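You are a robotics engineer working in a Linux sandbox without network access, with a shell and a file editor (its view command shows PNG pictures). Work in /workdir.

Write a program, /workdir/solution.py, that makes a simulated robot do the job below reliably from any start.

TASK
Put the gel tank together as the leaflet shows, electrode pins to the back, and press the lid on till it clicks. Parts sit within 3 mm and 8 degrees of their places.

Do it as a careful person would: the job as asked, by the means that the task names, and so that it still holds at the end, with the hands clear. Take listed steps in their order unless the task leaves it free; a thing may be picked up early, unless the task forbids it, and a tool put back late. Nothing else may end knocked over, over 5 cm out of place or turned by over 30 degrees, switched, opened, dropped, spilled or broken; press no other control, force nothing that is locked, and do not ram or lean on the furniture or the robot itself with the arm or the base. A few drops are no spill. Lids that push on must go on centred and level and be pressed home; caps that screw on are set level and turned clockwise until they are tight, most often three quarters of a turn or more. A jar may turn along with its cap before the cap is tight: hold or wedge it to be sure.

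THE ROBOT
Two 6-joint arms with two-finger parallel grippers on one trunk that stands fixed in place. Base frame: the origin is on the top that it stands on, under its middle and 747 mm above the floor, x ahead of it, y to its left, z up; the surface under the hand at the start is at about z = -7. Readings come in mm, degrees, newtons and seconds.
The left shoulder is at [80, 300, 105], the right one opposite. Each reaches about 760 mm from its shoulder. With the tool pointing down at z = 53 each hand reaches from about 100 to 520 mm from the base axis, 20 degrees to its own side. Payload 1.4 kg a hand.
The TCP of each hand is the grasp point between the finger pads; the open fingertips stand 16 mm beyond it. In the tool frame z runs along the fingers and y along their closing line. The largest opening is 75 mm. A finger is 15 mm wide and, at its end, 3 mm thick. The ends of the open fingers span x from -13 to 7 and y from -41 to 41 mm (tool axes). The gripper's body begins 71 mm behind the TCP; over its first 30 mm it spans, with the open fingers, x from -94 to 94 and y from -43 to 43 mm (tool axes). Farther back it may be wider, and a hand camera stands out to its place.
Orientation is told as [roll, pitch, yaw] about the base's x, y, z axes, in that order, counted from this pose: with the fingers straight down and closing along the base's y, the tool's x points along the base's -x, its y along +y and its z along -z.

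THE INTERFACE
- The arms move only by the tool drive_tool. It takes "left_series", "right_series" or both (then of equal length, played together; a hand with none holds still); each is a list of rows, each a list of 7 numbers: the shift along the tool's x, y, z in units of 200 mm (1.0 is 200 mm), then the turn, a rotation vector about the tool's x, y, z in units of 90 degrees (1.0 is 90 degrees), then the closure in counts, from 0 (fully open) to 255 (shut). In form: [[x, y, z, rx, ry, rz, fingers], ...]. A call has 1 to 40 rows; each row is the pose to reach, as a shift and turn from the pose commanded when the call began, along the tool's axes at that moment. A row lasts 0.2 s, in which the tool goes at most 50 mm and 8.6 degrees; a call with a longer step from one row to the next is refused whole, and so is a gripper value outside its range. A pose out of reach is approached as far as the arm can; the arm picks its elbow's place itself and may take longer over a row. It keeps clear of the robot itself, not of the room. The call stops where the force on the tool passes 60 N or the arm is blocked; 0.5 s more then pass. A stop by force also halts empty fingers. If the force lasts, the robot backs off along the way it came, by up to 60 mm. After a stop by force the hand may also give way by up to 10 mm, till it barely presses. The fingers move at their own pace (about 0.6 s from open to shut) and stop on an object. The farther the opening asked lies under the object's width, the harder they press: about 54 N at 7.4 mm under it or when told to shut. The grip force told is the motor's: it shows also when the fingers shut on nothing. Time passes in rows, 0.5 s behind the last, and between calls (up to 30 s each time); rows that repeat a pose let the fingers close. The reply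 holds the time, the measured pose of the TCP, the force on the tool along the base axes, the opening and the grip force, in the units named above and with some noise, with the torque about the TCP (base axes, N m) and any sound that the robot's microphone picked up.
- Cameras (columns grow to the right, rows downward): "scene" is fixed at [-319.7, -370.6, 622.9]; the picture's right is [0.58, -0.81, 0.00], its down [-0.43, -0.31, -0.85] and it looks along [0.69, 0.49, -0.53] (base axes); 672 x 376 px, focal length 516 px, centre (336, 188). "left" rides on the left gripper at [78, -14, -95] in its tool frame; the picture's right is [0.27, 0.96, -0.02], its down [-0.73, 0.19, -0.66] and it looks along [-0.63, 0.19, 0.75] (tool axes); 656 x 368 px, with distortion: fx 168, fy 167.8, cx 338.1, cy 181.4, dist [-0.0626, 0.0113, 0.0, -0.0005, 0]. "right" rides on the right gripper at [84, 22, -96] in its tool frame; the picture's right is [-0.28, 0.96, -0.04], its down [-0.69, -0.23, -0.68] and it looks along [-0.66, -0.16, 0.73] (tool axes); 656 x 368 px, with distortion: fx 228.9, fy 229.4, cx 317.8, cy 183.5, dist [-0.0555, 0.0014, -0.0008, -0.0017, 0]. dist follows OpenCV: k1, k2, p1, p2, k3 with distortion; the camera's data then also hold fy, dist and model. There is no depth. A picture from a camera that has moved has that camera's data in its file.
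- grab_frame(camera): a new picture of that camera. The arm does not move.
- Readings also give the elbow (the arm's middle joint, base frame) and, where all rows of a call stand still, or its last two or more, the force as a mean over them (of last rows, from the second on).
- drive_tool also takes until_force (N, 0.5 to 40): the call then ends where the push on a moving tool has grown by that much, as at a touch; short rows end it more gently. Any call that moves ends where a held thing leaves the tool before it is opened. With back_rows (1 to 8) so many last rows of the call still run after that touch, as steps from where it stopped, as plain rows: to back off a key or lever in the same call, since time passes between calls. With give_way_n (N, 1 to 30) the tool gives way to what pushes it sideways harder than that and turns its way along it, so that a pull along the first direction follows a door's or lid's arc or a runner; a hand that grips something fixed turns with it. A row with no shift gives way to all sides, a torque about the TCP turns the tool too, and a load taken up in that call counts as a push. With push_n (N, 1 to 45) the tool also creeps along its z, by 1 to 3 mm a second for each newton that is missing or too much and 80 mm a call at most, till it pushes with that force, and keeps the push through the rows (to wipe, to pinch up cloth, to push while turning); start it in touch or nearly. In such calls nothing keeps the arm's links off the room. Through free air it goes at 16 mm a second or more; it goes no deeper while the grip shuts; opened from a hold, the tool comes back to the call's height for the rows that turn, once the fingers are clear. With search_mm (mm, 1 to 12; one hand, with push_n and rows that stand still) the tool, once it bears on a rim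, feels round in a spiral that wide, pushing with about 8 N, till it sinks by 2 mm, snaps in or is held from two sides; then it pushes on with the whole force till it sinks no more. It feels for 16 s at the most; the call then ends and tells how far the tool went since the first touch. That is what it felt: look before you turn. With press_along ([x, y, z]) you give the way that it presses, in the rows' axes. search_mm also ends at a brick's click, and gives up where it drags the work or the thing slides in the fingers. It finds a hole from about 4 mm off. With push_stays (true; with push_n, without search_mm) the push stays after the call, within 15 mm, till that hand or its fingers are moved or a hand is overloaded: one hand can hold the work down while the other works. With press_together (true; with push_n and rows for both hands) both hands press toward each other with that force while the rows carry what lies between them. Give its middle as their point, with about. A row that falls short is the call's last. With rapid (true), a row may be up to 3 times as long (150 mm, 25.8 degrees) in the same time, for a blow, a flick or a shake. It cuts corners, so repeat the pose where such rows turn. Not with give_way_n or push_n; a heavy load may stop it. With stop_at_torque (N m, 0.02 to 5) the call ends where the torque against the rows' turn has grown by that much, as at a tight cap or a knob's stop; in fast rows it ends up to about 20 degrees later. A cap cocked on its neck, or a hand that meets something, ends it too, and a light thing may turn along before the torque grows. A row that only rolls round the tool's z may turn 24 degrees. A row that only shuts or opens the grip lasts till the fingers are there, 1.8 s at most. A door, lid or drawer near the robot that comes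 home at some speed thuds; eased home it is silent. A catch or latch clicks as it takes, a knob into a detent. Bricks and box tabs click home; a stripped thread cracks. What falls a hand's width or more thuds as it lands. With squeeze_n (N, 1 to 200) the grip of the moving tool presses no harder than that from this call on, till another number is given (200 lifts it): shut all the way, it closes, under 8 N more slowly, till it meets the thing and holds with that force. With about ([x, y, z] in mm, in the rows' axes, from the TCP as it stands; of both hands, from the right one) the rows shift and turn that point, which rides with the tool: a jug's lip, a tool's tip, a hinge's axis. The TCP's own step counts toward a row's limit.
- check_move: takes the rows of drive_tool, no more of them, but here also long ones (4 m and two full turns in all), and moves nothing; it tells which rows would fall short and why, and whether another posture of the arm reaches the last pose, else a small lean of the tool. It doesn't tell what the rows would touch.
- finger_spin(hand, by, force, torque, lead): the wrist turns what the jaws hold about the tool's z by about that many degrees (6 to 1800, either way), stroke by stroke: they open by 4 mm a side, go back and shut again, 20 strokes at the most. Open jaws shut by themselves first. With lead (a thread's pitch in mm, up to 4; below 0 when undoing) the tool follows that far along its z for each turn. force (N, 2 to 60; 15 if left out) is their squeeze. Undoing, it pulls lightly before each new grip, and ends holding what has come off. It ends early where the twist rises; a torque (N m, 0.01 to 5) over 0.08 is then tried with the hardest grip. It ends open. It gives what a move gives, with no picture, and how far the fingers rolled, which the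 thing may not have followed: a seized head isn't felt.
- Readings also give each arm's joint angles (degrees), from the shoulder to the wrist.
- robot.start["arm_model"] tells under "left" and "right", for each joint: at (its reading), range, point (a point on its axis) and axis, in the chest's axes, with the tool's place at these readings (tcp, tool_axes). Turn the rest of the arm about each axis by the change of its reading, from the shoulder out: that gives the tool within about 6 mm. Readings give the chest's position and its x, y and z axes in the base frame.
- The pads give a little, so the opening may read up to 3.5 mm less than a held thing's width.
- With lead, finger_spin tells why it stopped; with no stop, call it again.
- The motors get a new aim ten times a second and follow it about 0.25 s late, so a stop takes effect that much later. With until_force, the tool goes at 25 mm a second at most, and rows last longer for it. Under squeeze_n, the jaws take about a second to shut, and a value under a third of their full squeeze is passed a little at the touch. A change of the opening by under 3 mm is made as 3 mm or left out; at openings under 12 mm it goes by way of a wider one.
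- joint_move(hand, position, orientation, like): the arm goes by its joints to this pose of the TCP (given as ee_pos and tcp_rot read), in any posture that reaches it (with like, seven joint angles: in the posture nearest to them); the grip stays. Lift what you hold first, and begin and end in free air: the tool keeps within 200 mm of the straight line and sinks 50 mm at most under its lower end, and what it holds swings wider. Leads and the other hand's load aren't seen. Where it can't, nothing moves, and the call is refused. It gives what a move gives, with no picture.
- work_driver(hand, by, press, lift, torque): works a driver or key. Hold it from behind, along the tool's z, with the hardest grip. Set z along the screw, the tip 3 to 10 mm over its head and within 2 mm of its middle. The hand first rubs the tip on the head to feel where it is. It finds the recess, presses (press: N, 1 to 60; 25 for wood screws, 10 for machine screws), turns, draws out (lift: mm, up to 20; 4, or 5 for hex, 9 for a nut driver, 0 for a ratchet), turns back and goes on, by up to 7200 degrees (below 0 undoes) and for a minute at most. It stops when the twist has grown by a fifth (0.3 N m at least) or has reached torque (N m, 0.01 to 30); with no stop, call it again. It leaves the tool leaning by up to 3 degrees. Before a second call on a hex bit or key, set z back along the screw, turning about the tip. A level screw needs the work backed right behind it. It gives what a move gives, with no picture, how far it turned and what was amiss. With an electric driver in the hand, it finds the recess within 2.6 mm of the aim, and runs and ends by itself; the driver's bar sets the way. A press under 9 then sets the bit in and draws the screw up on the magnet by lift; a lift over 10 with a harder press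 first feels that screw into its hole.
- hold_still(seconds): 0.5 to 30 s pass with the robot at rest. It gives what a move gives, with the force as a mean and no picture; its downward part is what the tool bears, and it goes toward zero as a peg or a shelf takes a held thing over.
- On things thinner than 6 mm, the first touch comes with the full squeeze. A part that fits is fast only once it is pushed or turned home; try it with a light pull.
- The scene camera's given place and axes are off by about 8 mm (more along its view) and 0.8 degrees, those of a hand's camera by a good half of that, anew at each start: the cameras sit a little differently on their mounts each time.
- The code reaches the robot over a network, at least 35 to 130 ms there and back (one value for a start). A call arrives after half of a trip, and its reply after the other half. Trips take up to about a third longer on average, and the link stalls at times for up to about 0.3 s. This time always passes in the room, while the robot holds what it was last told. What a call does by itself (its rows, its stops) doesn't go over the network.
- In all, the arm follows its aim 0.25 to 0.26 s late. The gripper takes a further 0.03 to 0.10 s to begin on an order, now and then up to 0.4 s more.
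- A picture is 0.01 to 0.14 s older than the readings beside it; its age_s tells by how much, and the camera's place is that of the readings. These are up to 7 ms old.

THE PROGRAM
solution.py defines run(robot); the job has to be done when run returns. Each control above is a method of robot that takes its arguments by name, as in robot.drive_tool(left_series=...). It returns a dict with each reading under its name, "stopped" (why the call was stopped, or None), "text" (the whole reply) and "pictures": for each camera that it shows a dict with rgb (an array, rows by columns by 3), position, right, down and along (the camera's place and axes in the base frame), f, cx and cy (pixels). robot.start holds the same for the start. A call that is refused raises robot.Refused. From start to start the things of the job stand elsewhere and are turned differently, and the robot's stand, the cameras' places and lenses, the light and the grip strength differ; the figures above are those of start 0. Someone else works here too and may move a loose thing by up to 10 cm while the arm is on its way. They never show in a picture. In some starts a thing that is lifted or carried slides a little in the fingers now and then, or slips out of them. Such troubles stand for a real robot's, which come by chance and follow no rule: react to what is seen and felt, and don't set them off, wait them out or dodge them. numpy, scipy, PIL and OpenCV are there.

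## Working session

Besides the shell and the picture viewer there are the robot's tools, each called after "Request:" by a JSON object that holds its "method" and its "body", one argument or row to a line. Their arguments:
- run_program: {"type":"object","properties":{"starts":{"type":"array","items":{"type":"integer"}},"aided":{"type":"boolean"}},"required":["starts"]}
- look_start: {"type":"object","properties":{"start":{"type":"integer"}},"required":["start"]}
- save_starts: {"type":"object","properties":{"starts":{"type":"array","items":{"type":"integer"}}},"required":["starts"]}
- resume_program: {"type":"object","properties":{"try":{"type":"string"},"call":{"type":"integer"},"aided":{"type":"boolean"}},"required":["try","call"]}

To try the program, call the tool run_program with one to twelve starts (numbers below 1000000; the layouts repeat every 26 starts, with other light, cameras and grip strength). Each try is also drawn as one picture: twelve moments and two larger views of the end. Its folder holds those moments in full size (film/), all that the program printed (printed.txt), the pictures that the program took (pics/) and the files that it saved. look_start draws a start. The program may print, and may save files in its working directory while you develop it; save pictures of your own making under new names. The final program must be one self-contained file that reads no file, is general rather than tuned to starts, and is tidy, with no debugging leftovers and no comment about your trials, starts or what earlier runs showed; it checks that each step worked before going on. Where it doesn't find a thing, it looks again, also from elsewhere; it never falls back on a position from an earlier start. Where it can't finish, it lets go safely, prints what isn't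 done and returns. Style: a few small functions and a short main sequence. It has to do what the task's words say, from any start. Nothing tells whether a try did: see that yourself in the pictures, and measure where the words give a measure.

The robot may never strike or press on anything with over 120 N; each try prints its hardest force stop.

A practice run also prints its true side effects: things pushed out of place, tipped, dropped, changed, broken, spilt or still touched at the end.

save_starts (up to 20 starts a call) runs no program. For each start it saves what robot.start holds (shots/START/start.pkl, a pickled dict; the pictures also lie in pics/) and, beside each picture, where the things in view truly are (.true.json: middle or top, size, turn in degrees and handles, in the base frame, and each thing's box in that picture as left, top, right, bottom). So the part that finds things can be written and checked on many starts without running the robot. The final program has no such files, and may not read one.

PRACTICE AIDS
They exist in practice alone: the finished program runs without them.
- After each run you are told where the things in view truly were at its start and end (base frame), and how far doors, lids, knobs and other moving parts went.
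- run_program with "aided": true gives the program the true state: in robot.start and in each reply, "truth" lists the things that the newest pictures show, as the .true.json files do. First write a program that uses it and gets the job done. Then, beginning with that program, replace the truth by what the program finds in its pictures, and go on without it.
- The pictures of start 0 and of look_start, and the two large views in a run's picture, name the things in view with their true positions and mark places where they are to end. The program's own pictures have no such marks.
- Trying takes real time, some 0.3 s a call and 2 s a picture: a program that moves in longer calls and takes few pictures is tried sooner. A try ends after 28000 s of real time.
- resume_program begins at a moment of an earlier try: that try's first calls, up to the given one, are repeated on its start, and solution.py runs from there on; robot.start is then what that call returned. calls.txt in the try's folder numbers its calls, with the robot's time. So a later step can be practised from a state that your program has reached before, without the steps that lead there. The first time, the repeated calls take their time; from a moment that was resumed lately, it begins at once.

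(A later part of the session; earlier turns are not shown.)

```bash
cd /workdir && cat src/4_bench.py src/5_find.py
```

```text
# ---------------------------------------------------------------- parts

Grasp = namedtuple("Grasp", "pose width cost")
FITS = 0.33
LYING = np.array([1.2, 1.2, 0.5, 0.7, 0.7, 1.5])
GRIPPED = np.array([0.8, 0.5, 0.8, 0.6, 1.5, 0.6])
SLIDING = np.array([0.6, 0.1, 1.5, 0.1, 1.2, 0.1])
BOARD = np.array([1, 1, 0, 0, 0, 0.3])


def grasps(height, turn, width, cost, shifts=(0,), sides=(0,)):
    """Grips from above that close along the part's y axis, turned by the given angle."""
    return [Grasp(pose(rz=turn + flip) @ pointing(shift, side, height, 0, lean), width,
                  cost + abs(shift) / 15)
            for flip in (0, 180) for shift in shifts for side in sides for lean in range(-20, 46, 5)]


class Part:
    """A loose part: its model, the ways to grip it, and where it lies or how it is held."""

    def __init__(self, bench, name, shape, grips, depth, homes=(), keyed=False):
        self.belief, self.name, self.shape, self.grasps = bench.belief, name, shape, grips
        self.depth, self.turns = depth, (0,) if keyed else (0, 180)
        self.homes, self.stances = homes, pose(z=[0])
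        self.span = self.belief.add(LYING)
        self.anchor = self.arm = self.width = None
        self.score = 0

    def lay(self, where, spread=LYING):
        if self.arm:
            self.arm.held = None
        self.anchor, self.arm = where, None
        self.belief.loosen(self.span, spread, keep=0)

    def hold(self, arm, grasp):
        """The pads square the part to themselves and centre it."""
        held = inv(arm.tool()) @ self.pose()
        axis = held[:3, abs(held[1, :3]).argmax()]
        held = pose(0, 0, 0, *np.degrees(np.cross(axis * np.sign(axis[1]), [0, 1, 0]))) @ held
        held[1, 3] -= (held @ grasp.pose)[1, 3]
        self.anchor, self.arm, self.width, arm.held = held, arm, grasp.width, self
        self.belief.loosen(self.span, GRIPPED, keep=0)

    def in_hand(self):
        return twist(self.belief.mean[self.span]) @ self.anchor

    def pose(self, state=None):
        state = self.belief.mean if state is None else state
        change = twist(state[..., self.span])
        if self.arm:
            return self.arm.tool(state) @ change @ self.anchor
        about = pose(*self.anchor[:3, 3])
        return about @ change @ inv(about) @ self.anchor


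class Bench:
    """The robot, the kit and its parts, as far as they are known."""

    def __init__(self, robot):
        self.robot, self.belief = robot, Belief()
        self.kit = self.belief.add([40, 120, 7, 0.01, 0.01, 7])
        self.scale = self.belief.add([0.03])
        self.arms = [Arm(self, "left", 1), Arm(self, "right", -1)]
        self.electrodes = [
            Part(self, colour + " electrode", electrode_shape(colour),
                 grasps(46, 0, 56, 0.5) + grasps(46, 90, 11, 0, (0, -14)), 22,
                 [pose(*spot, rz=turn) for spot in HOLDERS for turn in (0, 180)], keyed=True)
            for colour in ("black", "red")]
        self.tray = Part(self, "tray", TRAY, grasps(26, 0, 56, 0, (-39, -13, 0, 13, 39))
                         + grasps(26, 0, 4, 3, (-13, 13), (-26, 26)), 4)
        self.gates = [
            Part(self, "gate", GATE, grasps(27, 0, 64, 1.5) + grasps(27, 90, 6, 0, range(-20, 21, 10)),
                 22, [pose(*notch, GATE_HANGS) for notch in RACK_NOTCHES]) for _ in GATE_NOTCHES]
        self.combs = [
            Part(self, "comb", COMB, grasps(26, 0, 64, 1.5) + grasps(26, 90, 6, 0, (0, -10)),
                 21, [pose(*notch, COMB_HANGS) for notch in RACK_NOTCHES]) for _ in COMB_NOTCHES]
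        self.lid = Part(self, "lid", LID, grasps(33, 0, 14.5, 0.5) + grasps(33, 90, 55, 0), 22, keyed=True)
        self.clicked = False
        self.parts = [*self.electrodes, self.tray, *self.combs, self.lid, *self.gates]

    def kit_pose(self, state):
        """The kit's frame in the robot's: somewhere in front of it, and facing it."""
        return pose(x=350, z=3) @ twist(state[..., self.kit]) @ pose(rz=-90)

    def size(self, state=None):
        return 0.97 + (self.belief.mean if state is None else state)[..., self.scale.start]

    def hand(self, tool):
        """The pose that brings a hand shape, which is in true millimetres, into the kit's frame."""
        return tool @ np.diag([1 / self.size()] * 3 + [1])

    def things(self, but=None):
        """Shape and pose of the kit and of each part that has been found."""
        return [(KIT, np.eye(4))] + [(part.shape, part.pose()) for part in self.parts
                                     if part is not but and part.anchor is not None]

    def room(self, shape, where, but=None):
        """The least distance from a shape to anything on the bench."""
        return min(gap(*thing, shape, where) for thing in self.things(but))

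    def blockers(self, camera, but):
        """What may hide a part, or the kit, from a camera: shape, pose in its frame and margin."""
        things = [(shape, where, -0.5) for shape, where in self.things(but) if shape is not but]
        hands = [(hand_shape(round(arm.opening)), self.hand(arm.tool()), 1.2) for arm in self.arms]
        return [(shape, inv(camera) @ where, margin) for shape, where, margin in hands + things]

    def track(self, view, arm, part=None):
        """Match a part, or the kit, in a picture and learn from it. Tell how well it fits."""
        shape, span, drift = KIT, self.kit, BOARD
        if part:
            shape, span, drift = part.shape, part.span, SLIDING if part.arm else LYING

        def predict(state):
            return inv(arm.camera(state)) @ (part.pose(state) if part else np.eye(4))

        self.belief.loosen(span, 0.1 * drift)
        index = visible(view, shape, predict(self.belief.mean),
                        self.blockers(arm.camera(self.belief.mean), part or KIT))
        if len(index) < 15:
            return None
        doubt = copy.deepcopy(self.belief)
        doubt.loosen(span, 4 * drift)
        found, shifted = (match(view, shape, index, *belief.expect(predict)) for belief in (self.belief, doubt))
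        if shifted.score > max(1.4 * found.score, 0.5):
            note(f'shifted {found.score:.2f} {shifted.score:.2f}', part)
            self.belief.cov, found = doubt.cov, shifted
        if found.score > FITS:
            self.belief.fuse(predict, found)
        return found.score

    def snap(self, arm):
        return View(self.robot.grab_frame(camera=arm.name)["pictures"][arm.name])

    def look(self, arm, *parts):
        """Take a picture; locate the camera on the kit, then the given parts."""
        view = self.snap(arm)
        view.score = self.track(view, arm)
        for part in parts:
            part.score = self.track(view, arm, part)
        view.pose = arm.camera(self.belief.mean)
        view.cover(hand_shape(round(arm.opening)), inv(arm.lens(self.belief.mean)))
        return view


# ---------------------------------------------------------------- finding things

OVERVIEWS = [(270, 150, 30), (290, 130, 60), (270, 210, 5), (250, 60, 20), (240, 110, 0)]
SEARCH_REACH = 115


def calibrate_bracket(bench, arm, views):
    """Learn how the camera sits from the outline of the open fingers, which all views share."""
    view = View(dict(views[0].picture, rgb=np.mean([each.rgb for each in views], 0)))
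    hand, eye = hand_shape(WIDEST), arm.mount[:3, 3]
    index = visible(view, hand, inv(arm.mount))
    index = index[(hand.facing(eye, index) == 1) & (hand.points[index, 2] > -56)]
    outward = unit(np.cross(hand.along[index], hand.points[index] - eye))
    outward *= np.sign((outward * hand.normals[:, index].sum(0)).sum(1))[:, None]
    tries = inv(arm.mount @ pose(*grid(range(-10, 11), range(-10, 11), range(-16, 17, 2))))
    light = np.log(view.rgb.mean(2) + 15)
    inner, outer = (light[view.cells(moved(tries, hand.points[index] + side * outward))[:2]]
                    for side in BOTH)
    best = tries[np.tanh(3 * (outer - inner)).mean(1).argmax()]
    found = match(view, hand, index, best, np.diag([1, 1, 1, 0.1, 0.1, 0.1]))
    bench.belief.fuse(lambda state: inv(arm.lens(state)), found)
    return found.score


def find_kit(bench, arm, view):
    """Search a picture for the kit, trying each red patch as the tank's red slot."""
    belief, best = bench.belief, None
    view.cover(hand_shape(WIDEST), inv(arm.lens(belief.mean)))
    cameras = arm.camera(RANDOM.multivariate_normal(belief.mean, belief.cov, 2500, method="eigh"))
    rays = np.stack(grid(*[np.arange(-2, 2, 0.01)] * 2, 1), 1)
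    slot = pose(SLOT_X, 0, RIM - 7)

    def score(slots):
        total, count = edge_score(view, KIT, slots @ inv(slot), 400)
        return total / (count + 60)

    for patch in blobs(vivid_colours(view.rgb)["red"] * view.free > 0.5, 4):
        ray = rays[norm(view.project(rays) - patch.mean(0), axis=1).argmin()]
        sight, guesses = cameras[:, :3, :3] @ ray, cameras.copy()
        guesses[:, :3, 3] = slot[:3, 3] + sight * ((cameras[:, 2, 3] - slot[2, 3]) / sight[:, 2])[:, None]
        slots = inv(guesses) @ slot
        for placed in climb(slots[np.argsort(-score(slots))[:16]], score, [3, 3, 4, 2, 2, 2], 8)[:3]:
            placed = placed @ inv(slot)
            index = visible(view, KIT, placed)
            if len(index) > 250:
                found = match(view, KIT, index, placed, np.diag([4, 4, 9, 1, 1, 1]))
                best = found if best is None or found.score > best.score else best
    if best is None or best.score < 0.42:
        return False
    belief.fuse(lambda state: inv(arm.camera(state)), best)
    return True


def get_bearings(bench, arm):
    """Look down from high up, before anything is known, to calibrate the camera and find the kit."""
    def overview(x, y, heading):
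        arm.send([pointing(x, arm.side * y, 185, -arm.side * heading, 15)] * 2)
        return bench.snap(arm)

    calibrate_bracket(bench, arm, [overview(*place) for place in OVERVIEWS[2::-1]])
    if not any(find_kit(bench, arm, overview(*place)) for place in OVERVIEWS):
        raise Trouble("the tank was not found")
    arm.park()


def viewpoint(bench, arm, target, turn):
    """A free pose that looks at a spot on the bench, turned about so far from the arm's line."""
    x, y = target - arm.base()
    heading, lean, back = grid(range(-90, 91, 10), range(0, 61, 5), range(110, 400, 20))
    tools = pointing(*target, 10, np.degrees(np.arctan2(y, x)) + heading, lean) @ pose(z=-back)
    hand, cost = hand_shape(WIDEST), abs(heading - turn) + abs(lean - 15) + back / 2
    usable = (arm.slack(tools) > 2) & (moved(tools, hand.skin[::9])[..., 2].min(1) > SAFE_HEIGHT + 5)
    return next((tool for tool in tools[usable][np.argsort(cost[usable])]
                 if bench.room(hand, bench.hand(tool)) > 10), None)


def photograph(bench, target, turns):
    """Views of a spot from several sides, by the nearer arm."""
    arm, views = min(bench.arms, key=lambda arm: norm(target - arm.base())), []
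    arm.take_over()
    for turn in turns:
        tool = viewpoint(bench, arm, target, turn)
        if tool is not None:
            arm.travel(tool)
            views.append(bench.look(arm))
    return views


def likeness(views, shape, poses, count):
    """A quick measure of how well a shape fits the views at each pose."""
    total, seen = np.sum([edge_score(view, shape, inv(view.pose) @ poses, count) for view in views], 0)
    paints = paint_scores(views, shape, poses)
    return total / (seen + 0.5 * count) + (0.5 * np.mean(paints, 0) if paints else 0)


def confirm(bench, part, views, where, spread):
    """Fit a part in one view after the other. Return its pose and how well it fits them all."""
    cov, total, count = np.diag(np.square(spread)), 0, 20
    for view in sorted(views, key=lambda view: norm(view.pose[:3, 3] - where[:3, 3])):
        expected = inv(view.pose) @ where
        index = visible(view, part.shape, expected, bench.blockers(view.pose, part)[2:])
        if len(index) >= 15:
            found = match(view, part.shape, index, expected, cov)
            where, cov = view.pose @ found.pose, inv(inv(cov) + found.weight) + 0.05 * np.eye(6)
            total, count = total + found.score * len(index), count + len(index)
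    return where, total / count


def distinct(poses, scores, count):
    """The best poses, leaving out those close to a better one."""
    poses, chosen = poses[np.argsort(-scores)[:3000]], []
    while len(poses) and len(chosen) < count:
        chosen.append(poses[0])
        poses = poses[norm((poses - poses[0])[:, :3] * [25, 25, 25, 1], axis=(1, 2)) > 8]
    return np.array(chosen)


def search(bench, part, views, stances, middle):
    """Look for a part round a spot, in any of the stances and at any turn; None if not there."""
    shape, centre = part.shape, part.shape.points.mean(0)

    def is_vacant(where):
        return all(other.distance(moved(inv(placed) @ where, centre[None])) > 1
                   for other, placed in bench.things(part))

    x, y = grid(*(np.arange(at - SEARCH_REACH, at + SEARCH_REACH, 3.5) for at in middle))
    poses, scores = [], []
    for stance in stances:
        stance = pose(*-moved(stance, centre[None])[0, :2]) @ stance
        spots = pose(x, y)
        if shape.paint:
            colour, points = shape.paint[0]
            cells = [view.cells(moved(inv(view.pose) @ spots @ stance, points.mean(0)[None]))
                     for view in views]
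            votes = sum((view.colours[colour][row, column] - 0.6) * seen
                        for view, (row, column, seen) in zip(views, cells))
            spots = spots[np.argsort(-votes[:, 0])[:2000]]
        for turn in range(0, 360 // len(part.turns), 6):
            tries = spots @ pose(rz=turn) @ stance
            fit = likeness(views, shape, tries, 48)
            best = np.argsort(-fit)[:100]
            poses.append(tries[best])
            scores.append(fit[best])
    rocking = 3 if np.ptp(shape.skin[:, 0]) > 100 else 0.7
    spread = [2, 2, rocking, rocking, rocking, 2.5]
    poses = climb(distinct(np.concatenate(poses), np.concatenate(scores), 24),
                  lambda tries: likeness(views, shape, tries, 150), spread)
    poses = [where for where in distinct(poses, -np.arange(len(poses)), 24) if is_vacant(where)]
    homes = [home for home in part.homes if norm(home[:2, 3] - middle) < SEARCH_REACH]
    sightings = []
    for where, fit in (confirm(bench, part, views, where, spread) for where in homes + poses[:4]):
        paints = paint_scores(views, shape, where) or [1]
        if fit > 0.45 and min(paints) > 0.4 and is_vacant(where):
            sightings.append((fit + np.mean(paints), where))
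    return max(sightings, key=lambda sighting: sighting[0], default=(0, None))[1]


def locate(bench, parts, spots):
    """Find the parts, first at the given spots, then all over the bench. Return the last views."""
    others = sorted(itertools.product((-330, -150, 0, 150, 330), (-90, 90)),
                    key=lambda other: norm(np.subtract(other, spots[0])))
    for spot in np.array([*spots, *others]):
        views = photograph(bench, spot, (-60, 0, 60))
        for part in parts:
            if part.anchor is None and views:
                part.lay(search(bench, part, views, part.stances, spot))
        if all(part.anchor is not None for part in parts):
            return views
    raise Trouble(f"the {parts[0].name} was not found")


def hue_of(rgb):
    return (cv2.cvtColor(np.float32(rgb), cv2.COLOR_RGB2HSV)[..., 0] + 30) % 360 - 30


def comb_hue(comb, views):
    points = moved(comb.pose(), COMB.paint[0][1])
    cells = [view.cells(moved(inv(view.pose), points)) for view in views]
    colours = np.vstack([view.rgb[row[seen], column[seen]] for view, (row, column, seen) in zip(views, cells)])
    return np.median(hue_of(colours[None]))


def read_comb_order(bench):
    """The combs' colours from left to right on the leaflet: 0 is orange, 1 yellow, 2 green."""
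    up, x = np.mgrid[30:115, -260:20]
    sheet = moved(pose(y=172, z=TABLE, rx=62), np.stack([x, up, 0 * x], -1))
    for spot, turn in itertools.product(((-130, 200), (-170, 230), (-90, 170)), (60, 0, -60)):
        for view in photograph(bench, np.array(spot), [turn]):
            row, column, seen = view.cells(moved(inv(view.pose), sheet))
            rgb = np.float32(200 * view.rgb[row, column] / np.percentile(view.rgb[row, column], 75, (0, 1)))
            vivid, hue = seen & (vivid_colours(rgb)["warm"] > 0.9), hue_of(rgb)
            patches = [patch for low, high in ((10, 36), (40, 68), (90, 160))
                       for patch in blobs(vivid & (low < hue) & (hue < high), 1) if len(patch) > 90]
            if len(patches) == 3:
                middles = np.array([patch.mean(0) for patch in patches])
                if (np.ptp(middles, axis=0) < (55, 20)).all():
                    return np.argsort(middles[:, 0])
    raise Trouble("the leaflet could not be read")


def survey(bench):
    """Find the kit and all its parts, and sort the combs as the leaflet shows them."""
    for arm in bench.arms:
        arm.send([pose(z=45) @ arm.command @ pose(ry=-8)])
    for arm in bench.arms:
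        get_bearings(bench, arm)
    locate(bench, [bench.lid], [(320, 20)])
    locate(bench, bench.electrodes, HOLDERS)
    locate(bench, [bench.tray], [(-300, 110)])
    views = locate(bench, bench.combs, [COMB_RACK[2:]])
    by_hue = sorted(bench.combs, key=lambda comb: comb_hue(comb, views))
    bench.combs = [by_hue[colour] for colour in read_comb_order(bench)]
    locate(bench, bench.gates, [GATE_RACK[2:]])
```

```bash
cd /workdir && cat src/6_plan.py src/7_act.py; cat dev.py; cat ed.py
```

```text
# ---------------------------------------------------------------- planning

Leg = namedtuple("Leg", "arm grasp goal")


def strain(arm, part, spots, grips):
    """How awkward each grip of a part is at each spot; infinite where out of reach."""
    tools = spots[:, None] @ np.array([grasp.pose for grasp in grips])
    slack = np.minimum(arm.slack(tools), arm.slack(pose(z=part.depth + 4) @ tools))
    cost = (tilt(tools) / 30) ** 2 + 3 * np.exp(-abs(slack) / 4)
    return np.where(slack > 0, cost + [1.5 + grasp.cost / 2 for grasp in grips], np.inf)


def jaw_opening(bench, part, tool, width):
    """How wide the jaws may stand round a part without touching anything else; None if not at all."""
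    openings = (round(min(width * bench.size() + spare, WIDEST)) for spare in (18, 12, 7))
    return next((opening for opening, margin in zip(openings, (4, 3, 1.5))
                 if bench.room(hand_shape(opening), bench.hand(tool), part) > margin), None)


def rests(part):
    """Places where a part can wait for another grip."""
    if part.shape is COMB:
        return np.array([home @ pose(rz=turn) for home in part.homes for turn in part.turns])
    x, y, turn = grid(range(-270, 271, 60), (-110, 40, 110), range(0, 360, 15))
    return pose(x, y, rz=turn)


def plan(bench, part, seat):
    """The first leg of the easiest way to a seat, with regrips where one grip won't do."""
    seats = seat @ pose(rz=part.turns)
    spots = np.array([levelled(part.pose()), *seats, *rests(part)])
    grips = list(itertools.product(bench.arms, part.grasps))
    costs = np.hstack([strain(arm, part, spots, part.grasps) for arm in bench.arms])
    if part.arm:
        grips.append((part.arm, Grasp(inv(part.in_hand()), part.width, 0)))
        costs = np.hstack([costs, strain(part.arm, part, spots, grips[-1][1:])])
        costs[0, :-1], costs[0, -1] = np.inf, 1

    @functools.cache
    def is_free(spot):
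        return spot <= len(seats) or all(
            bench.room(part.shape, pose(x, y, 3) @ spots[spot], part) > 0
            for x, y in ([(0, 0)] if part.shape is COMB else itertools.product((-5, 5), (-5, 5))))

    @functools.cache
    def is_clear(spot, grip):
        grasp = grips[grip][1]
        return (part.arm and not spot) or jaw_opening(bench, part, spots[spot] @ grasp.pose, grasp.width)

    while True:
        ahead = [np.where(np.isin(np.arange(len(spots)), range(1, 1 + len(seats))), 0, np.inf)]
        for _ in range(3):
            ahead.append(np.minimum(ahead[-1], (costs + (costs + ahead[-1][:, None]).min(0)).min(1)))
        if np.isinf(ahead.pop()[0]):
            raise Trouble(f"no grip brings the {part.name} to its place")
        legs, here = [], 0
        while not 0 < here <= len(seats):
            there, grip = np.unravel_index((costs[here] + costs + ahead.pop()[:, None]).argmin(), costs.shape)
            legs.append((here, there, grip))
            here = there
        usable = True
        for *ends, grip in legs:
            for spot in ends:
                if not is_free(spot):
                    costs[spot], usable = np.inf, False
                elif not is_clear(spot, grip):
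                    costs[spot, grip], usable = np.inf, False
        if usable:
            return [Leg(*grips[grip], spots[there]) for _, there, grip in legs]


# ---------------------------------------------------------------- handling

LID_SEAT = pose(z=TANK_TOP - 5)


def sight(bench, arm, part):
    """Look at a part and make sure that it is where it should be."""
    view = bench.look(arm, part)
    note(f'sight k{view.score or 0:.2f}', part)
    if part.score is not None and part.score < FITS + 0.07:
        raise Trouble(f"the {part.name} is not where it was")


def reach(bench, part, arm, grasp):
    """Bring the open jaws down round a part, under the camera's eye."""
    def tool(height):
        grip = levelled(part.pose()) @ grasp.pose
        grip[:3, 3] = (part.pose() @ grasp.pose)[:3, 3]
        return arm.eased(pose(z=height) @ grip)

    arm.take_over()
    arm.travel(arm.rise(tool(0))[-1])
    sight(bench, arm, part)
    arm.set_jaws(jaw_opening(bench, part, tool(0), grasp.width) or grasp.width + 7)
    arm.lower(tool(34))
    arm.steady(tool(32))
    sight(bench, arm, part)
    arm.move([tool(28), tool(14), tool(0)], 7)
    arm.move([arm.aim() @ twist(untwist(inv(arm.tool()) @ tool(0)).clip(-3, 3))])
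    note(f'pregrip {untwist(inv(tool(0)) @ arm.tool())}')
    sight(bench, arm, part)


def pick(bench, part, arm, grasp):
    """Grip a part and lift it clear."""
    reach(bench, part, arm, grasp)
    arm.set_jaws(0)
    if not arm.grips(grasp.width):
        raise Trouble(f"the jaws missed the {part.name}")
    part.hold(arm, grasp)
    sight(bench, arm, part)
    arm.move([pose(z=part.depth) @ arm.tool()], 7)
    arm.move(arm.rise(arm.aim()))
    sight(bench, arm, part)


def place(bench, part, goal):
    """Line a held part up over its goal and let it down till it is home."""
    arm = part.arm

    def tool(height):
        return pose(z=height) @ goal @ inv(part.in_hand())

    def is_stuck(height):
        note(f'down {height:.0f}', part, goal)
        return (part.pose() - goal)[2, 3] > max(height, 0) + min(0.6 * part.depth, 4.5)

    arm.travel(arm.rise(tool(0))[-1])
    sight(bench, arm, part)
    arm.lower(tool(part.depth + 6))
    sight(bench, arm, part)
    for _ in range(3):
        arm.steady(tool(part.depth + 4))
        sight(bench, arm, part)
        if norm((part.pose() - goal)[:2, 3]) < 0.7:
            break
    for height in np.arange(part.depth - 6, -10, -8).clip(-3):
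        arm.steady(tool(height))
        if is_stuck(height):
            sight(bench, arm, part)
            arm.stir(tool(height - 1))
            if is_stuck(height):
                raise Trouble(f"the {part.name} did not go in")


def release(bench, part):
    """Let go of a part, back off and see where it has come to rest."""
    arm = part.arm
    arm.set_jaws(jaw_opening(bench, part, arm.tool(), part.width) or part.width + 7)
    part.lay(part.pose())
    arm.move([arm.eased(pose(z=height) @ arm.tool()) for height in (15, 30)], 8)
    arm.move(arm.rise(arm.aim()))
    arm.set_jaws(WIDEST)
    if part.shape in (GATE, COMB):
        bench.belief.loosen(bench.tray.span, [0.5, 0.5, 0, 0, 0, 0.5])
        sight(bench, arm, bench.tray)
    sight(bench, arm, part)


def recover(bench, part):
    """Get the hands clear after a mishap, and find the part again unless it is still held."""
    last = part.pose()
    if part.arm and not part.arm.grips(part.width):
        part.lay(last)
    for arm in bench.arms:
        if not arm.held:
            arm.set_jaws(min(arm.opening + 4, WIDEST))
        arm.drive(arm.rise(arm.tool()), 15)
        if not arm.held:
            arm.set_jaws(WIDEST)
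    if not part.arm:
        part.lay(None)
        locate(bench, [part], [last[:2, 3]])
        note('refound', part)


def is_seated(part, seat):
    misses = untwist(inv(seat @ pose(rz=part.turns)) @ part.pose())
    return not part.arm and any(norm(miss[:2]) < 3 and -6 < miss[2] < 3 and norm(miss[3:]) < 8
                                for miss in misses)


def fit(bench, part, seat):
    """Bring a part to its seat, by way of other grips where need be, and try again after mishaps."""
    for _ in range(7):
        try:
            if not part.arm:
                legs = plan(bench, part, seat)
                note('plan ' + str([(l.arm.name, l.grasp.width, round(tilt(l.grasp.pose)), l.goal[:2, 3]) for l in legs]), part)
                pick(bench, part, legs[0].arm, legs[0].grasp)
            goal = plan(bench, part, seat)[0].goal
            place(bench, part, goal)
            release(bench, part)
            note('placed', part, goal)
        except Trouble as trouble:
            note(f'TROUBLE {trouble}', part)
            print(len(REC.log), trouble)
            recover(bench, part)
        if is_seated(part, seat) or (part is bench.lid and bench.clicked):
            return
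    raise Trouble(f"the {part.name} is not in its place")


def press_lid(bench):
    """Bear on the lid with the fingertips, to both sides of its handle, till it clicks."""
    arm, grasp, _ = plan(bench, bench.lid, LID_SEAT)[0]
    reach(bench, bench.lid, arm, grasp)
    arm.set_jaws(grasp.width + 9)
    start = arm.aim()
    for depth in range(6, 180, 6):
        reply = arm.drive([pose(z=-depth) @ start] * 3)
        note(f'press {depth} {reply.get("heard")} {untwist(inv(start) @ arm.tool())}', bench.lid, LID_SEAT)
        if bench.clicked or reply["stopped"] or reply[arm.name + "_wrist_force"][2] > 52:
            break
    arm.drive([start, pose(z=25) @ start], 8)
    arm.move(arm.rise(arm.aim()))
    sight(bench, arm, bench.lid)


def steps(bench):
    """Each part with its seat, in the leaflet's order."""
    def notch(x, height):
        tray = levelled(bench.tray.pose())
        return tray @ pose(x * np.sign(tray[0, 0]), 0, PLATFORM + height - tray[2, 3])

    for electrode, side in zip(bench.electrodes[::-1], BOTH[::-1]):
        yield electrode, pose(side * SLOT_X, 0, FLOOR)
    yield bench.tray, pose(z=PLATFORM)
    for gate, x in zip(bench.gates, GATE_NOTCHES):
        yield gate, notch(x, GATE_HANGS)
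    for comb, x in zip(bench.combs[::-1], COMB_NOTCHES[::-1]):
        yield comb, notch(x, COMB_HANGS)
    bench.clicked = False
    yield bench.lid, LID_SEAT


def run(robot):
    bench = Bench(robot)
    survey(bench)
    for part, seat in steps(bench):
        fit(bench, part, seat)
    for _ in range(3):
        if not bench.clicked:
            press_lid(bench)
    print("clicked" if bench.clicked else "NO CLICK")
    for arm in bench.arms:
        arm.park()


import pickle as _pickle, time as _time
class _Rec:
    def __init__(s, robot): s._r = robot; s.start = robot.start; s.Refused = robot.Refused; s.log = []
    def __getattr__(s, name):
        def call(**kw):
            r = getattr(s._r, name)(**kw)
            keep = dict(r)
            if r.get('pictures'):
                keep['pictures'] = {c: {k: v for k, v in p.items() if k != 'rgb'} for c, p in r['pictures'].items()}
            s.log.append((name, kw, keep)); return r
        return call
_run = run
np.set_printoptions(precision=1, suppress=True, linewidth=200, floatmode='fixed')
_LINES = []
def note(tag, part=None, goal=None):
    s = '%3d %s' % (len(REC.log), tag)
    last = next((r for n, k, r in REC.log[::-1] if n != 'grab_frame'), REC.start)
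    if part is not None and part.anchor is not None:
        w = part.pose(); s += ' %s sc %s at %s' % (part.name, part.score and round(part.score, 2), untwist(w if goal is None else inv(goal) @ w))
        name = next(k for n, k, r in REC.log[::-1] if n == 'drive_tool'); name = 'left' if 'left_series' in name else 'right'
        s += ' op %.1f F %s' % (last[name + '_opening'], np.array(last.get(name + '_mean force', last[name + '_wrist_force'])))
        if part.arm: s += ' hand %s' % part.belief.mean[part.span]
    _LINES.append(s)
def run(robot):
    global REC
    REC = _Rec(robot); t = _time.time()
    try: _run(REC)
    except Trouble as e: print('TROUBLE', e)
    finally:
        _pickle.dump((robot.start, REC.log), open('log.pkl', 'wb'))
        open('notes.txt', 'w').write('\n'.join(_LINES) + '\n')
        print('real %.0f cpu %.0f' % (_time.time() - t, _time.process_time()))
def sub(f,a,b,c=1):
    import glob
    f=glob.glob(f'/workdir/src/{f}_*.py')[0] if isinstance(f,int) else f
    s=open(f).read(); assert a in s,(f,a); open(f,'w').write(s.replace(a,b,c))
def cut(f,a,b,new):
    import glob
    f=glob.glob(f'/workdir/src/{f}_*.py')[0] if isinstance(f,int) else f
    s=open(f).read(); i=s.index(a); j=s.index(b,i+1) if b else len(s); open(f,'w').write(s[:i]+new+s[j:])
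```

```bash
cd /workdir && cat nt.sh sm.sh hs.py rr.py rv.py t9.py t10.py rp.py; ls runs | tail -30
```

```text
#!/bin/bash
awk -v a=$2 -v b=$3 '$1+0>=a && $1+0<=b && $1 ~ /^[0-9]+$/' runs/$1/notes.txt | sed -E 's/(red|black) electrode/\1/; s/ +/ /g; s/\[ /[/g; s/array//g' | cut -c1-${4:-170}
#!/bin/bash
# summary of a run number
for d in runs/$1_*; do echo "== ${d#runs/} $(tail -n +1 $d/printed.txt | grep -v '^real' | tr '\n' ';' | cut -c1-${2:-300})"; done; python3 hs.py $1
"""in-hand changes between consecutive sights"""
import sys,re,numpy as np,glob
np.set_printoptions(precision=1,suppress=True)
for f in sorted(glob.glob(f'runs/{sys.argv[1]}*/notes.txt')):
    prev=None
    for l in open(f):
        m=re.search(r'sight.* hand \[(.*?)\]',l)
        if 'pregrip' in l: prev=None
        if m:
            h=np.array(m.group(1).split(),float)
            if prev is not None and (np.abs(h-prev)>[1.3,1.3,1.3,2,2,2]).any(): print(f[5:-10],' '.join(l.split()[:7]),h-prev)
            prev=h
"""replay a log with the CURRENT code, print notes"""
import sys
from rp import *
import solution as S
R=Replay(sys.argv[1]); S.REC=S._Rec(R)
try: S._run(S.REC)
except (End,S.Trouble) as e: print('end:',e,R.i)
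a,b=(list(map(int,sys.argv[2:4]))+[0,9999])[:2] if len(sys.argv)>2 else (0,9999)
import re
for l in S._LINES:
    if a<=int(l.split()[0])<=b: print(re.sub(' +',' ',l).replace('[ ','[').replace(' electrode','')[:150])
"""replay a run with its own solution code, caching every look"""
import sys,os
from rp import *
def replay(run):
    f=f'v/{run}.looks.pkl'
    if not os.path.exists(f):
        src=open(f'runs/{run}/solution.py' if os.path.exists(f'runs/{run}/solution.py') else 'solution.py').read().split('\nimport pickle as _pickle')[0]
        g={'note':lambda *a,**k:None,'print':lambda *a:None,'REC':type('R',(),{'log':[]}),'__name__':'x'}; exec(src,g); R=Replay(run); out=[]; look=g['Bench'].look
        def spy(b,arm,*parts,**k):
            v=look(b,arm,*parts,**k)
            out.append(dict(i=R.i,pose=v.pose,tool=arm.tool(),lens=arm.lens(b.belief.mean),op=arm.opening,size=b.size(),score=v.score,
                 parts=[(p.name,p.pose(),p.score,p in parts,p.arm is not None) for p in b.parts if p.anchor is not None]))
            return v
        g['Bench'].look=spy
        try: g['run'](R)
        except (End,g['Trouble']) as e: print('end:',e,R.i)
        pickle.dump(out,open(f,'wb'))
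    return pickle.load(open(f,'rb'))
SH={'tray':TRAY,'gate':GATE,'comb':COMB,'lid':LID,'red electrode':electrode_shape('red'),'black electrode':electrode_shape('black')}
def show(run,calls,z=4,half=(70,55),cols=4,full=False):
    L={l['i']:l for l in replay(run)}; R=Replay(run); ims=[]
    for i in calls:
        l=L[i]; v=View(R.pic(i-1)); v.pose=l['pose']
        im=overlay(v,[(KIT,np.eye(4))]+[(SH[p[0]],p[1]) for p in l['parts']],z,None,(hand_shape(round(l['op'])),inv(l['lens']) ))
        if not full:
            p=[p for p in l['parts'] if p[3]][-1]; c=v.project(moved(inv(v.pose)@p[1],SH[p[0]].points)).mean(0); h=np.array(half)*v.picture['f']/170
            im=cv2.resize(cv2.getRectSubPix(im,tuple((2*h*z).astype(int)),tuple(c*z)),(2*half[0]*z,2*half[1]*z),interpolation=cv2.INTER_AREA)
        ims.append(im)
    mont(ims,cols,'v/a.png',1,[f'{i}' for i in calls])
if __name__=='__main__':
    a=sys.argv[2:]
    if a and a[0]=='full': show(sys.argv[1],list(map(int,a[1:])),1,cols=3,full=True)
    elif a: show(sys.argv[1],list(map(int,a)),4,(55,55))
    else: replay(sys.argv[1])
from rv import *
def cases(name,cond):
    for d in sorted(glob.glob('runs/015_*')):
        run=d[5:]; R=Replay(run); seen=set()
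        for l in replay(run):
            for k,p in enumerate(l['parts']):
                if p[3] and name in p[0] and p[2] and cond(l,p) and k not in seen:
                    seen.add(k); v=View(R.pic(l['i']-1)); v.pose=l['pose']
                    bl=[(KIT,inv(v.pose),-0.5),(hand_shape(round(l['op'])),inv(v.pose)@l['tool']@np.diag([1/l['size']]*3+[1]),1.2)]+[(SH[q[0]],inv(v.pose)@q[1],-0.5) for q in l['parts'] if q is not p]
                    yield run,l,p,v,bl
if __name__=='__main__':
  for name,z in [('comb',5.5),('gate',4.5),('red',0),('black',0),('tray',0)]:
    out=[]
    for run,l,p,v,bl in cases(name,lambda l,p:not p[4] and abs(p[1][2,3]-z)<2.2 and l['tool'][2,3]<95 and tilt(p[1])<3):
        w=levelled(p[1]); w[2,3]=z
        if z: w[1,3]=-30 if name=='comb' else -60
        s=SH[p[0]]; e=inv(v.pose)@w; idx=visible(v,s,e,bl)
        f=match(v,s,idx,e,np.diag([1,1.5,.1,.1,1,1])**2); sw=match.swell
        g=match(v,s,idx,f.pose,np.diag([2,2,2,1,1,1])**2)
        out.append((sw,(v.pose@g.pose)[2,3]-z,f.score,g.score,len(idx)))
    out=np.array(out); print(name,len(out),'swell,dz,sc,sc,n mean',out.mean(0),'sd',out.std(0))
from t9 import *
def lid(hx=27.3,hy=7.2,hz=33,z1=12.7,r=9.1,sz=26.6,sx=92,sy=18,clear=True):
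    return Shape(box(hx,hy,z1,hz)+post(r,z1,sz,-sx,sy)+post(r,z1,sz,sx,sy),clear=box(120,52.5,7.7,12.7) if clear else ())
if __name__=='__main__':
  A,B=lid(),lid(clear=False); ims=[]
  for run,l,p,v,bl in cases('lid',lambda l,p:p[4] and norm(p[1][:2,3])<10):
    e=inv(v.pose)@p[1]; o=[]
    for s in (A,B):
        idx=visible(v,s,e,bl); f=max((match(v,s,idx,e,np.diag([2,2,2,2,1.5,1.5])**2) for _ in range(3)),key=lambda f:f.score)
        o.append('%d %.2f %s %.2f'%(len(idx),f.score,untwist(inv(e)@f.pose).round(1),match.swell))
    print(run[9:],'%.2f'%p[2],' | '.join(o))
    if run[9:] in('25','0'):
        z=4; im=overlay(v,[(A,v.pose@f.pose)],z); m=cv2.dilate((im==(0,255,0)).all(2).astype(np.uint8),np.ones((2,2))); im[m>0]=(0,255,0)
        c=v.project(moved(f.pose,np.array([[0,-5,15.]])))[0]; ims.append(cv2.getRectSubPix(im,(1900,700),tuple(c*z)))
  mont(ims[-1:],1,'v/a.png',1)
import pickle, glob, cv2, numpy as np
import core
from core import *
from mont import mont
class End(Exception): pass
class Replay:
    class Refused(Exception): pass
    def __init__(s, run):
        s.dir = 'runs/' + run; s.start, s.log = pickle.load(open(s.dir + '/log.pkl', 'rb'))[:2]; s.i = 0
    def pic(s, i):
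        name, kw, r = s.log[i]; c = kw['camera']
        files = sorted((f for f in glob.glob(s.dir + '/pics/*.png') if '/000_' not in f), key=lambda f: int(f.split('/')[-1].split('_')[0]))
        f = files[sum(n == 'grab_frame' for n, _, _ in s.log[:i])]; assert c in f
        return dict(r['pictures'][c], rgb=cv2.imread(f)[..., ::-1])
    def __getattr__(s, name):
        def call(**kw):
            if s.i >= len(s.log): raise End('end of log')
            n, k, r = s.log[s.i]
            if n != name: raise End(f'diverged at {s.i}: {n} vs {name}')
            if name == 'grab_frame': r = dict(r, pictures={k['camera']: s.pic(s.i)})
            s.i += 1; return r
        return call
def overlay(view, things, z=2, cam=None, hand=None, im=None, col=(0,255,255)):
    cam = view.pose if cam is None else cam
    if im is None: im = cv2.resize(np.asarray(view.picture['rgb'])[..., ::-1].astype(np.uint8), None, fx=z, fy=z, interpolation=cv2.INTER_CUBIC)
    free = view.free.copy()
    th = [(s, inv(cam) @ w) for s, w in things]
    if hand: th.append(hand)
    for k,(s, w) in enumerate(th):
        pts = moved(w, s.points); eye = inv(w)[:3, 3]
        view.free[3:-3,3:-3] = 1
        i = np.flatnonzero(view.cells(pts)[2] & s.shows(eye))
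        if not len(i): continue
        i = i[~s.hides(s.points[i], eye, -0.03 - s.bevel)]
        for j,(o, ow) in enumerate(th):
            if j!=k and len(i): i = i[~o.hides(moved(inv(ow), pts[i]), inv(ow)[:3,3], -0.5)]
        for u, v in (view.project(pts[i]) + 0.5) * z:
            if 0 <= v < im.shape[0] and 0 <= u < im.shape[1]: im[int(v), int(u)] = col if s is KIT else (255,0,255) if hand and s is hand[0] else (0,255,0)
    view.free[:] = free
    return im
H = dict(lid=33, electrode=76, tray=26, gate=33.7, comb=32.5)
def kit_truth(tr, ref=None):
    """kit pose in base, scale, list of (name, x,y,z(bottom),yaw,tilt) in nominal kit frame"""
    tr = tr['things'] if isinstance(tr, dict) else tr
    ref = ref or tr
    sc = [t for t in ref if 'board' in t['name']][0]['size'][0] / 680
    t = [t for t in ref if t['name'] == 'gel tank'][0]
    z0 = (t['foot_top_z'][0] + t['foot_top_z'][1] - 68 * sc + t['centre'][2] - 34 * sc) / 3
    K = pose(*t['centre'][:2], z0, rz=t['yaw']); out = []
    for p in tr:
        k = [k for k in H if k in p['name']]
        if not k: continue
        c = moved(inv(K), np.array([p['centre']]))[0] / sc
        out.append((p['name'], c[0], c[1], c[2] - H[k[0]] / 2, (p['yaw'] - t['yaw'] + 180) % 360 - 180, p['tilt']))
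    return K, sc, out
def start_truth(run):
    import json, os
    T = {}
    st = pickle.load(open('runs/' + run + '/log.pkl', 'rb'))[0]
    if 'truth' in st:
        tr = st['truth']; return tr['things'] if isinstance(tr, dict) else tr
    from tru import truth
    return truth(int(run.split('start')[1]))
np.set_printoptions(precision=2, suppress=True, linewidth=170)
008_start25
008_start3
008_start8
009_start22
009_start6
010_start22
010_start6
011_start22
011_start3
011_start6
012_start22
012_start6
013_start22
013_start6
014_start10
014_start22
014_start3
014_start6
015_start0
015_start1
015_start11
015_start12
015_start16
015_start17
015_start19
015_start2
015_start23
015_start25
015_start5
015_start8
```

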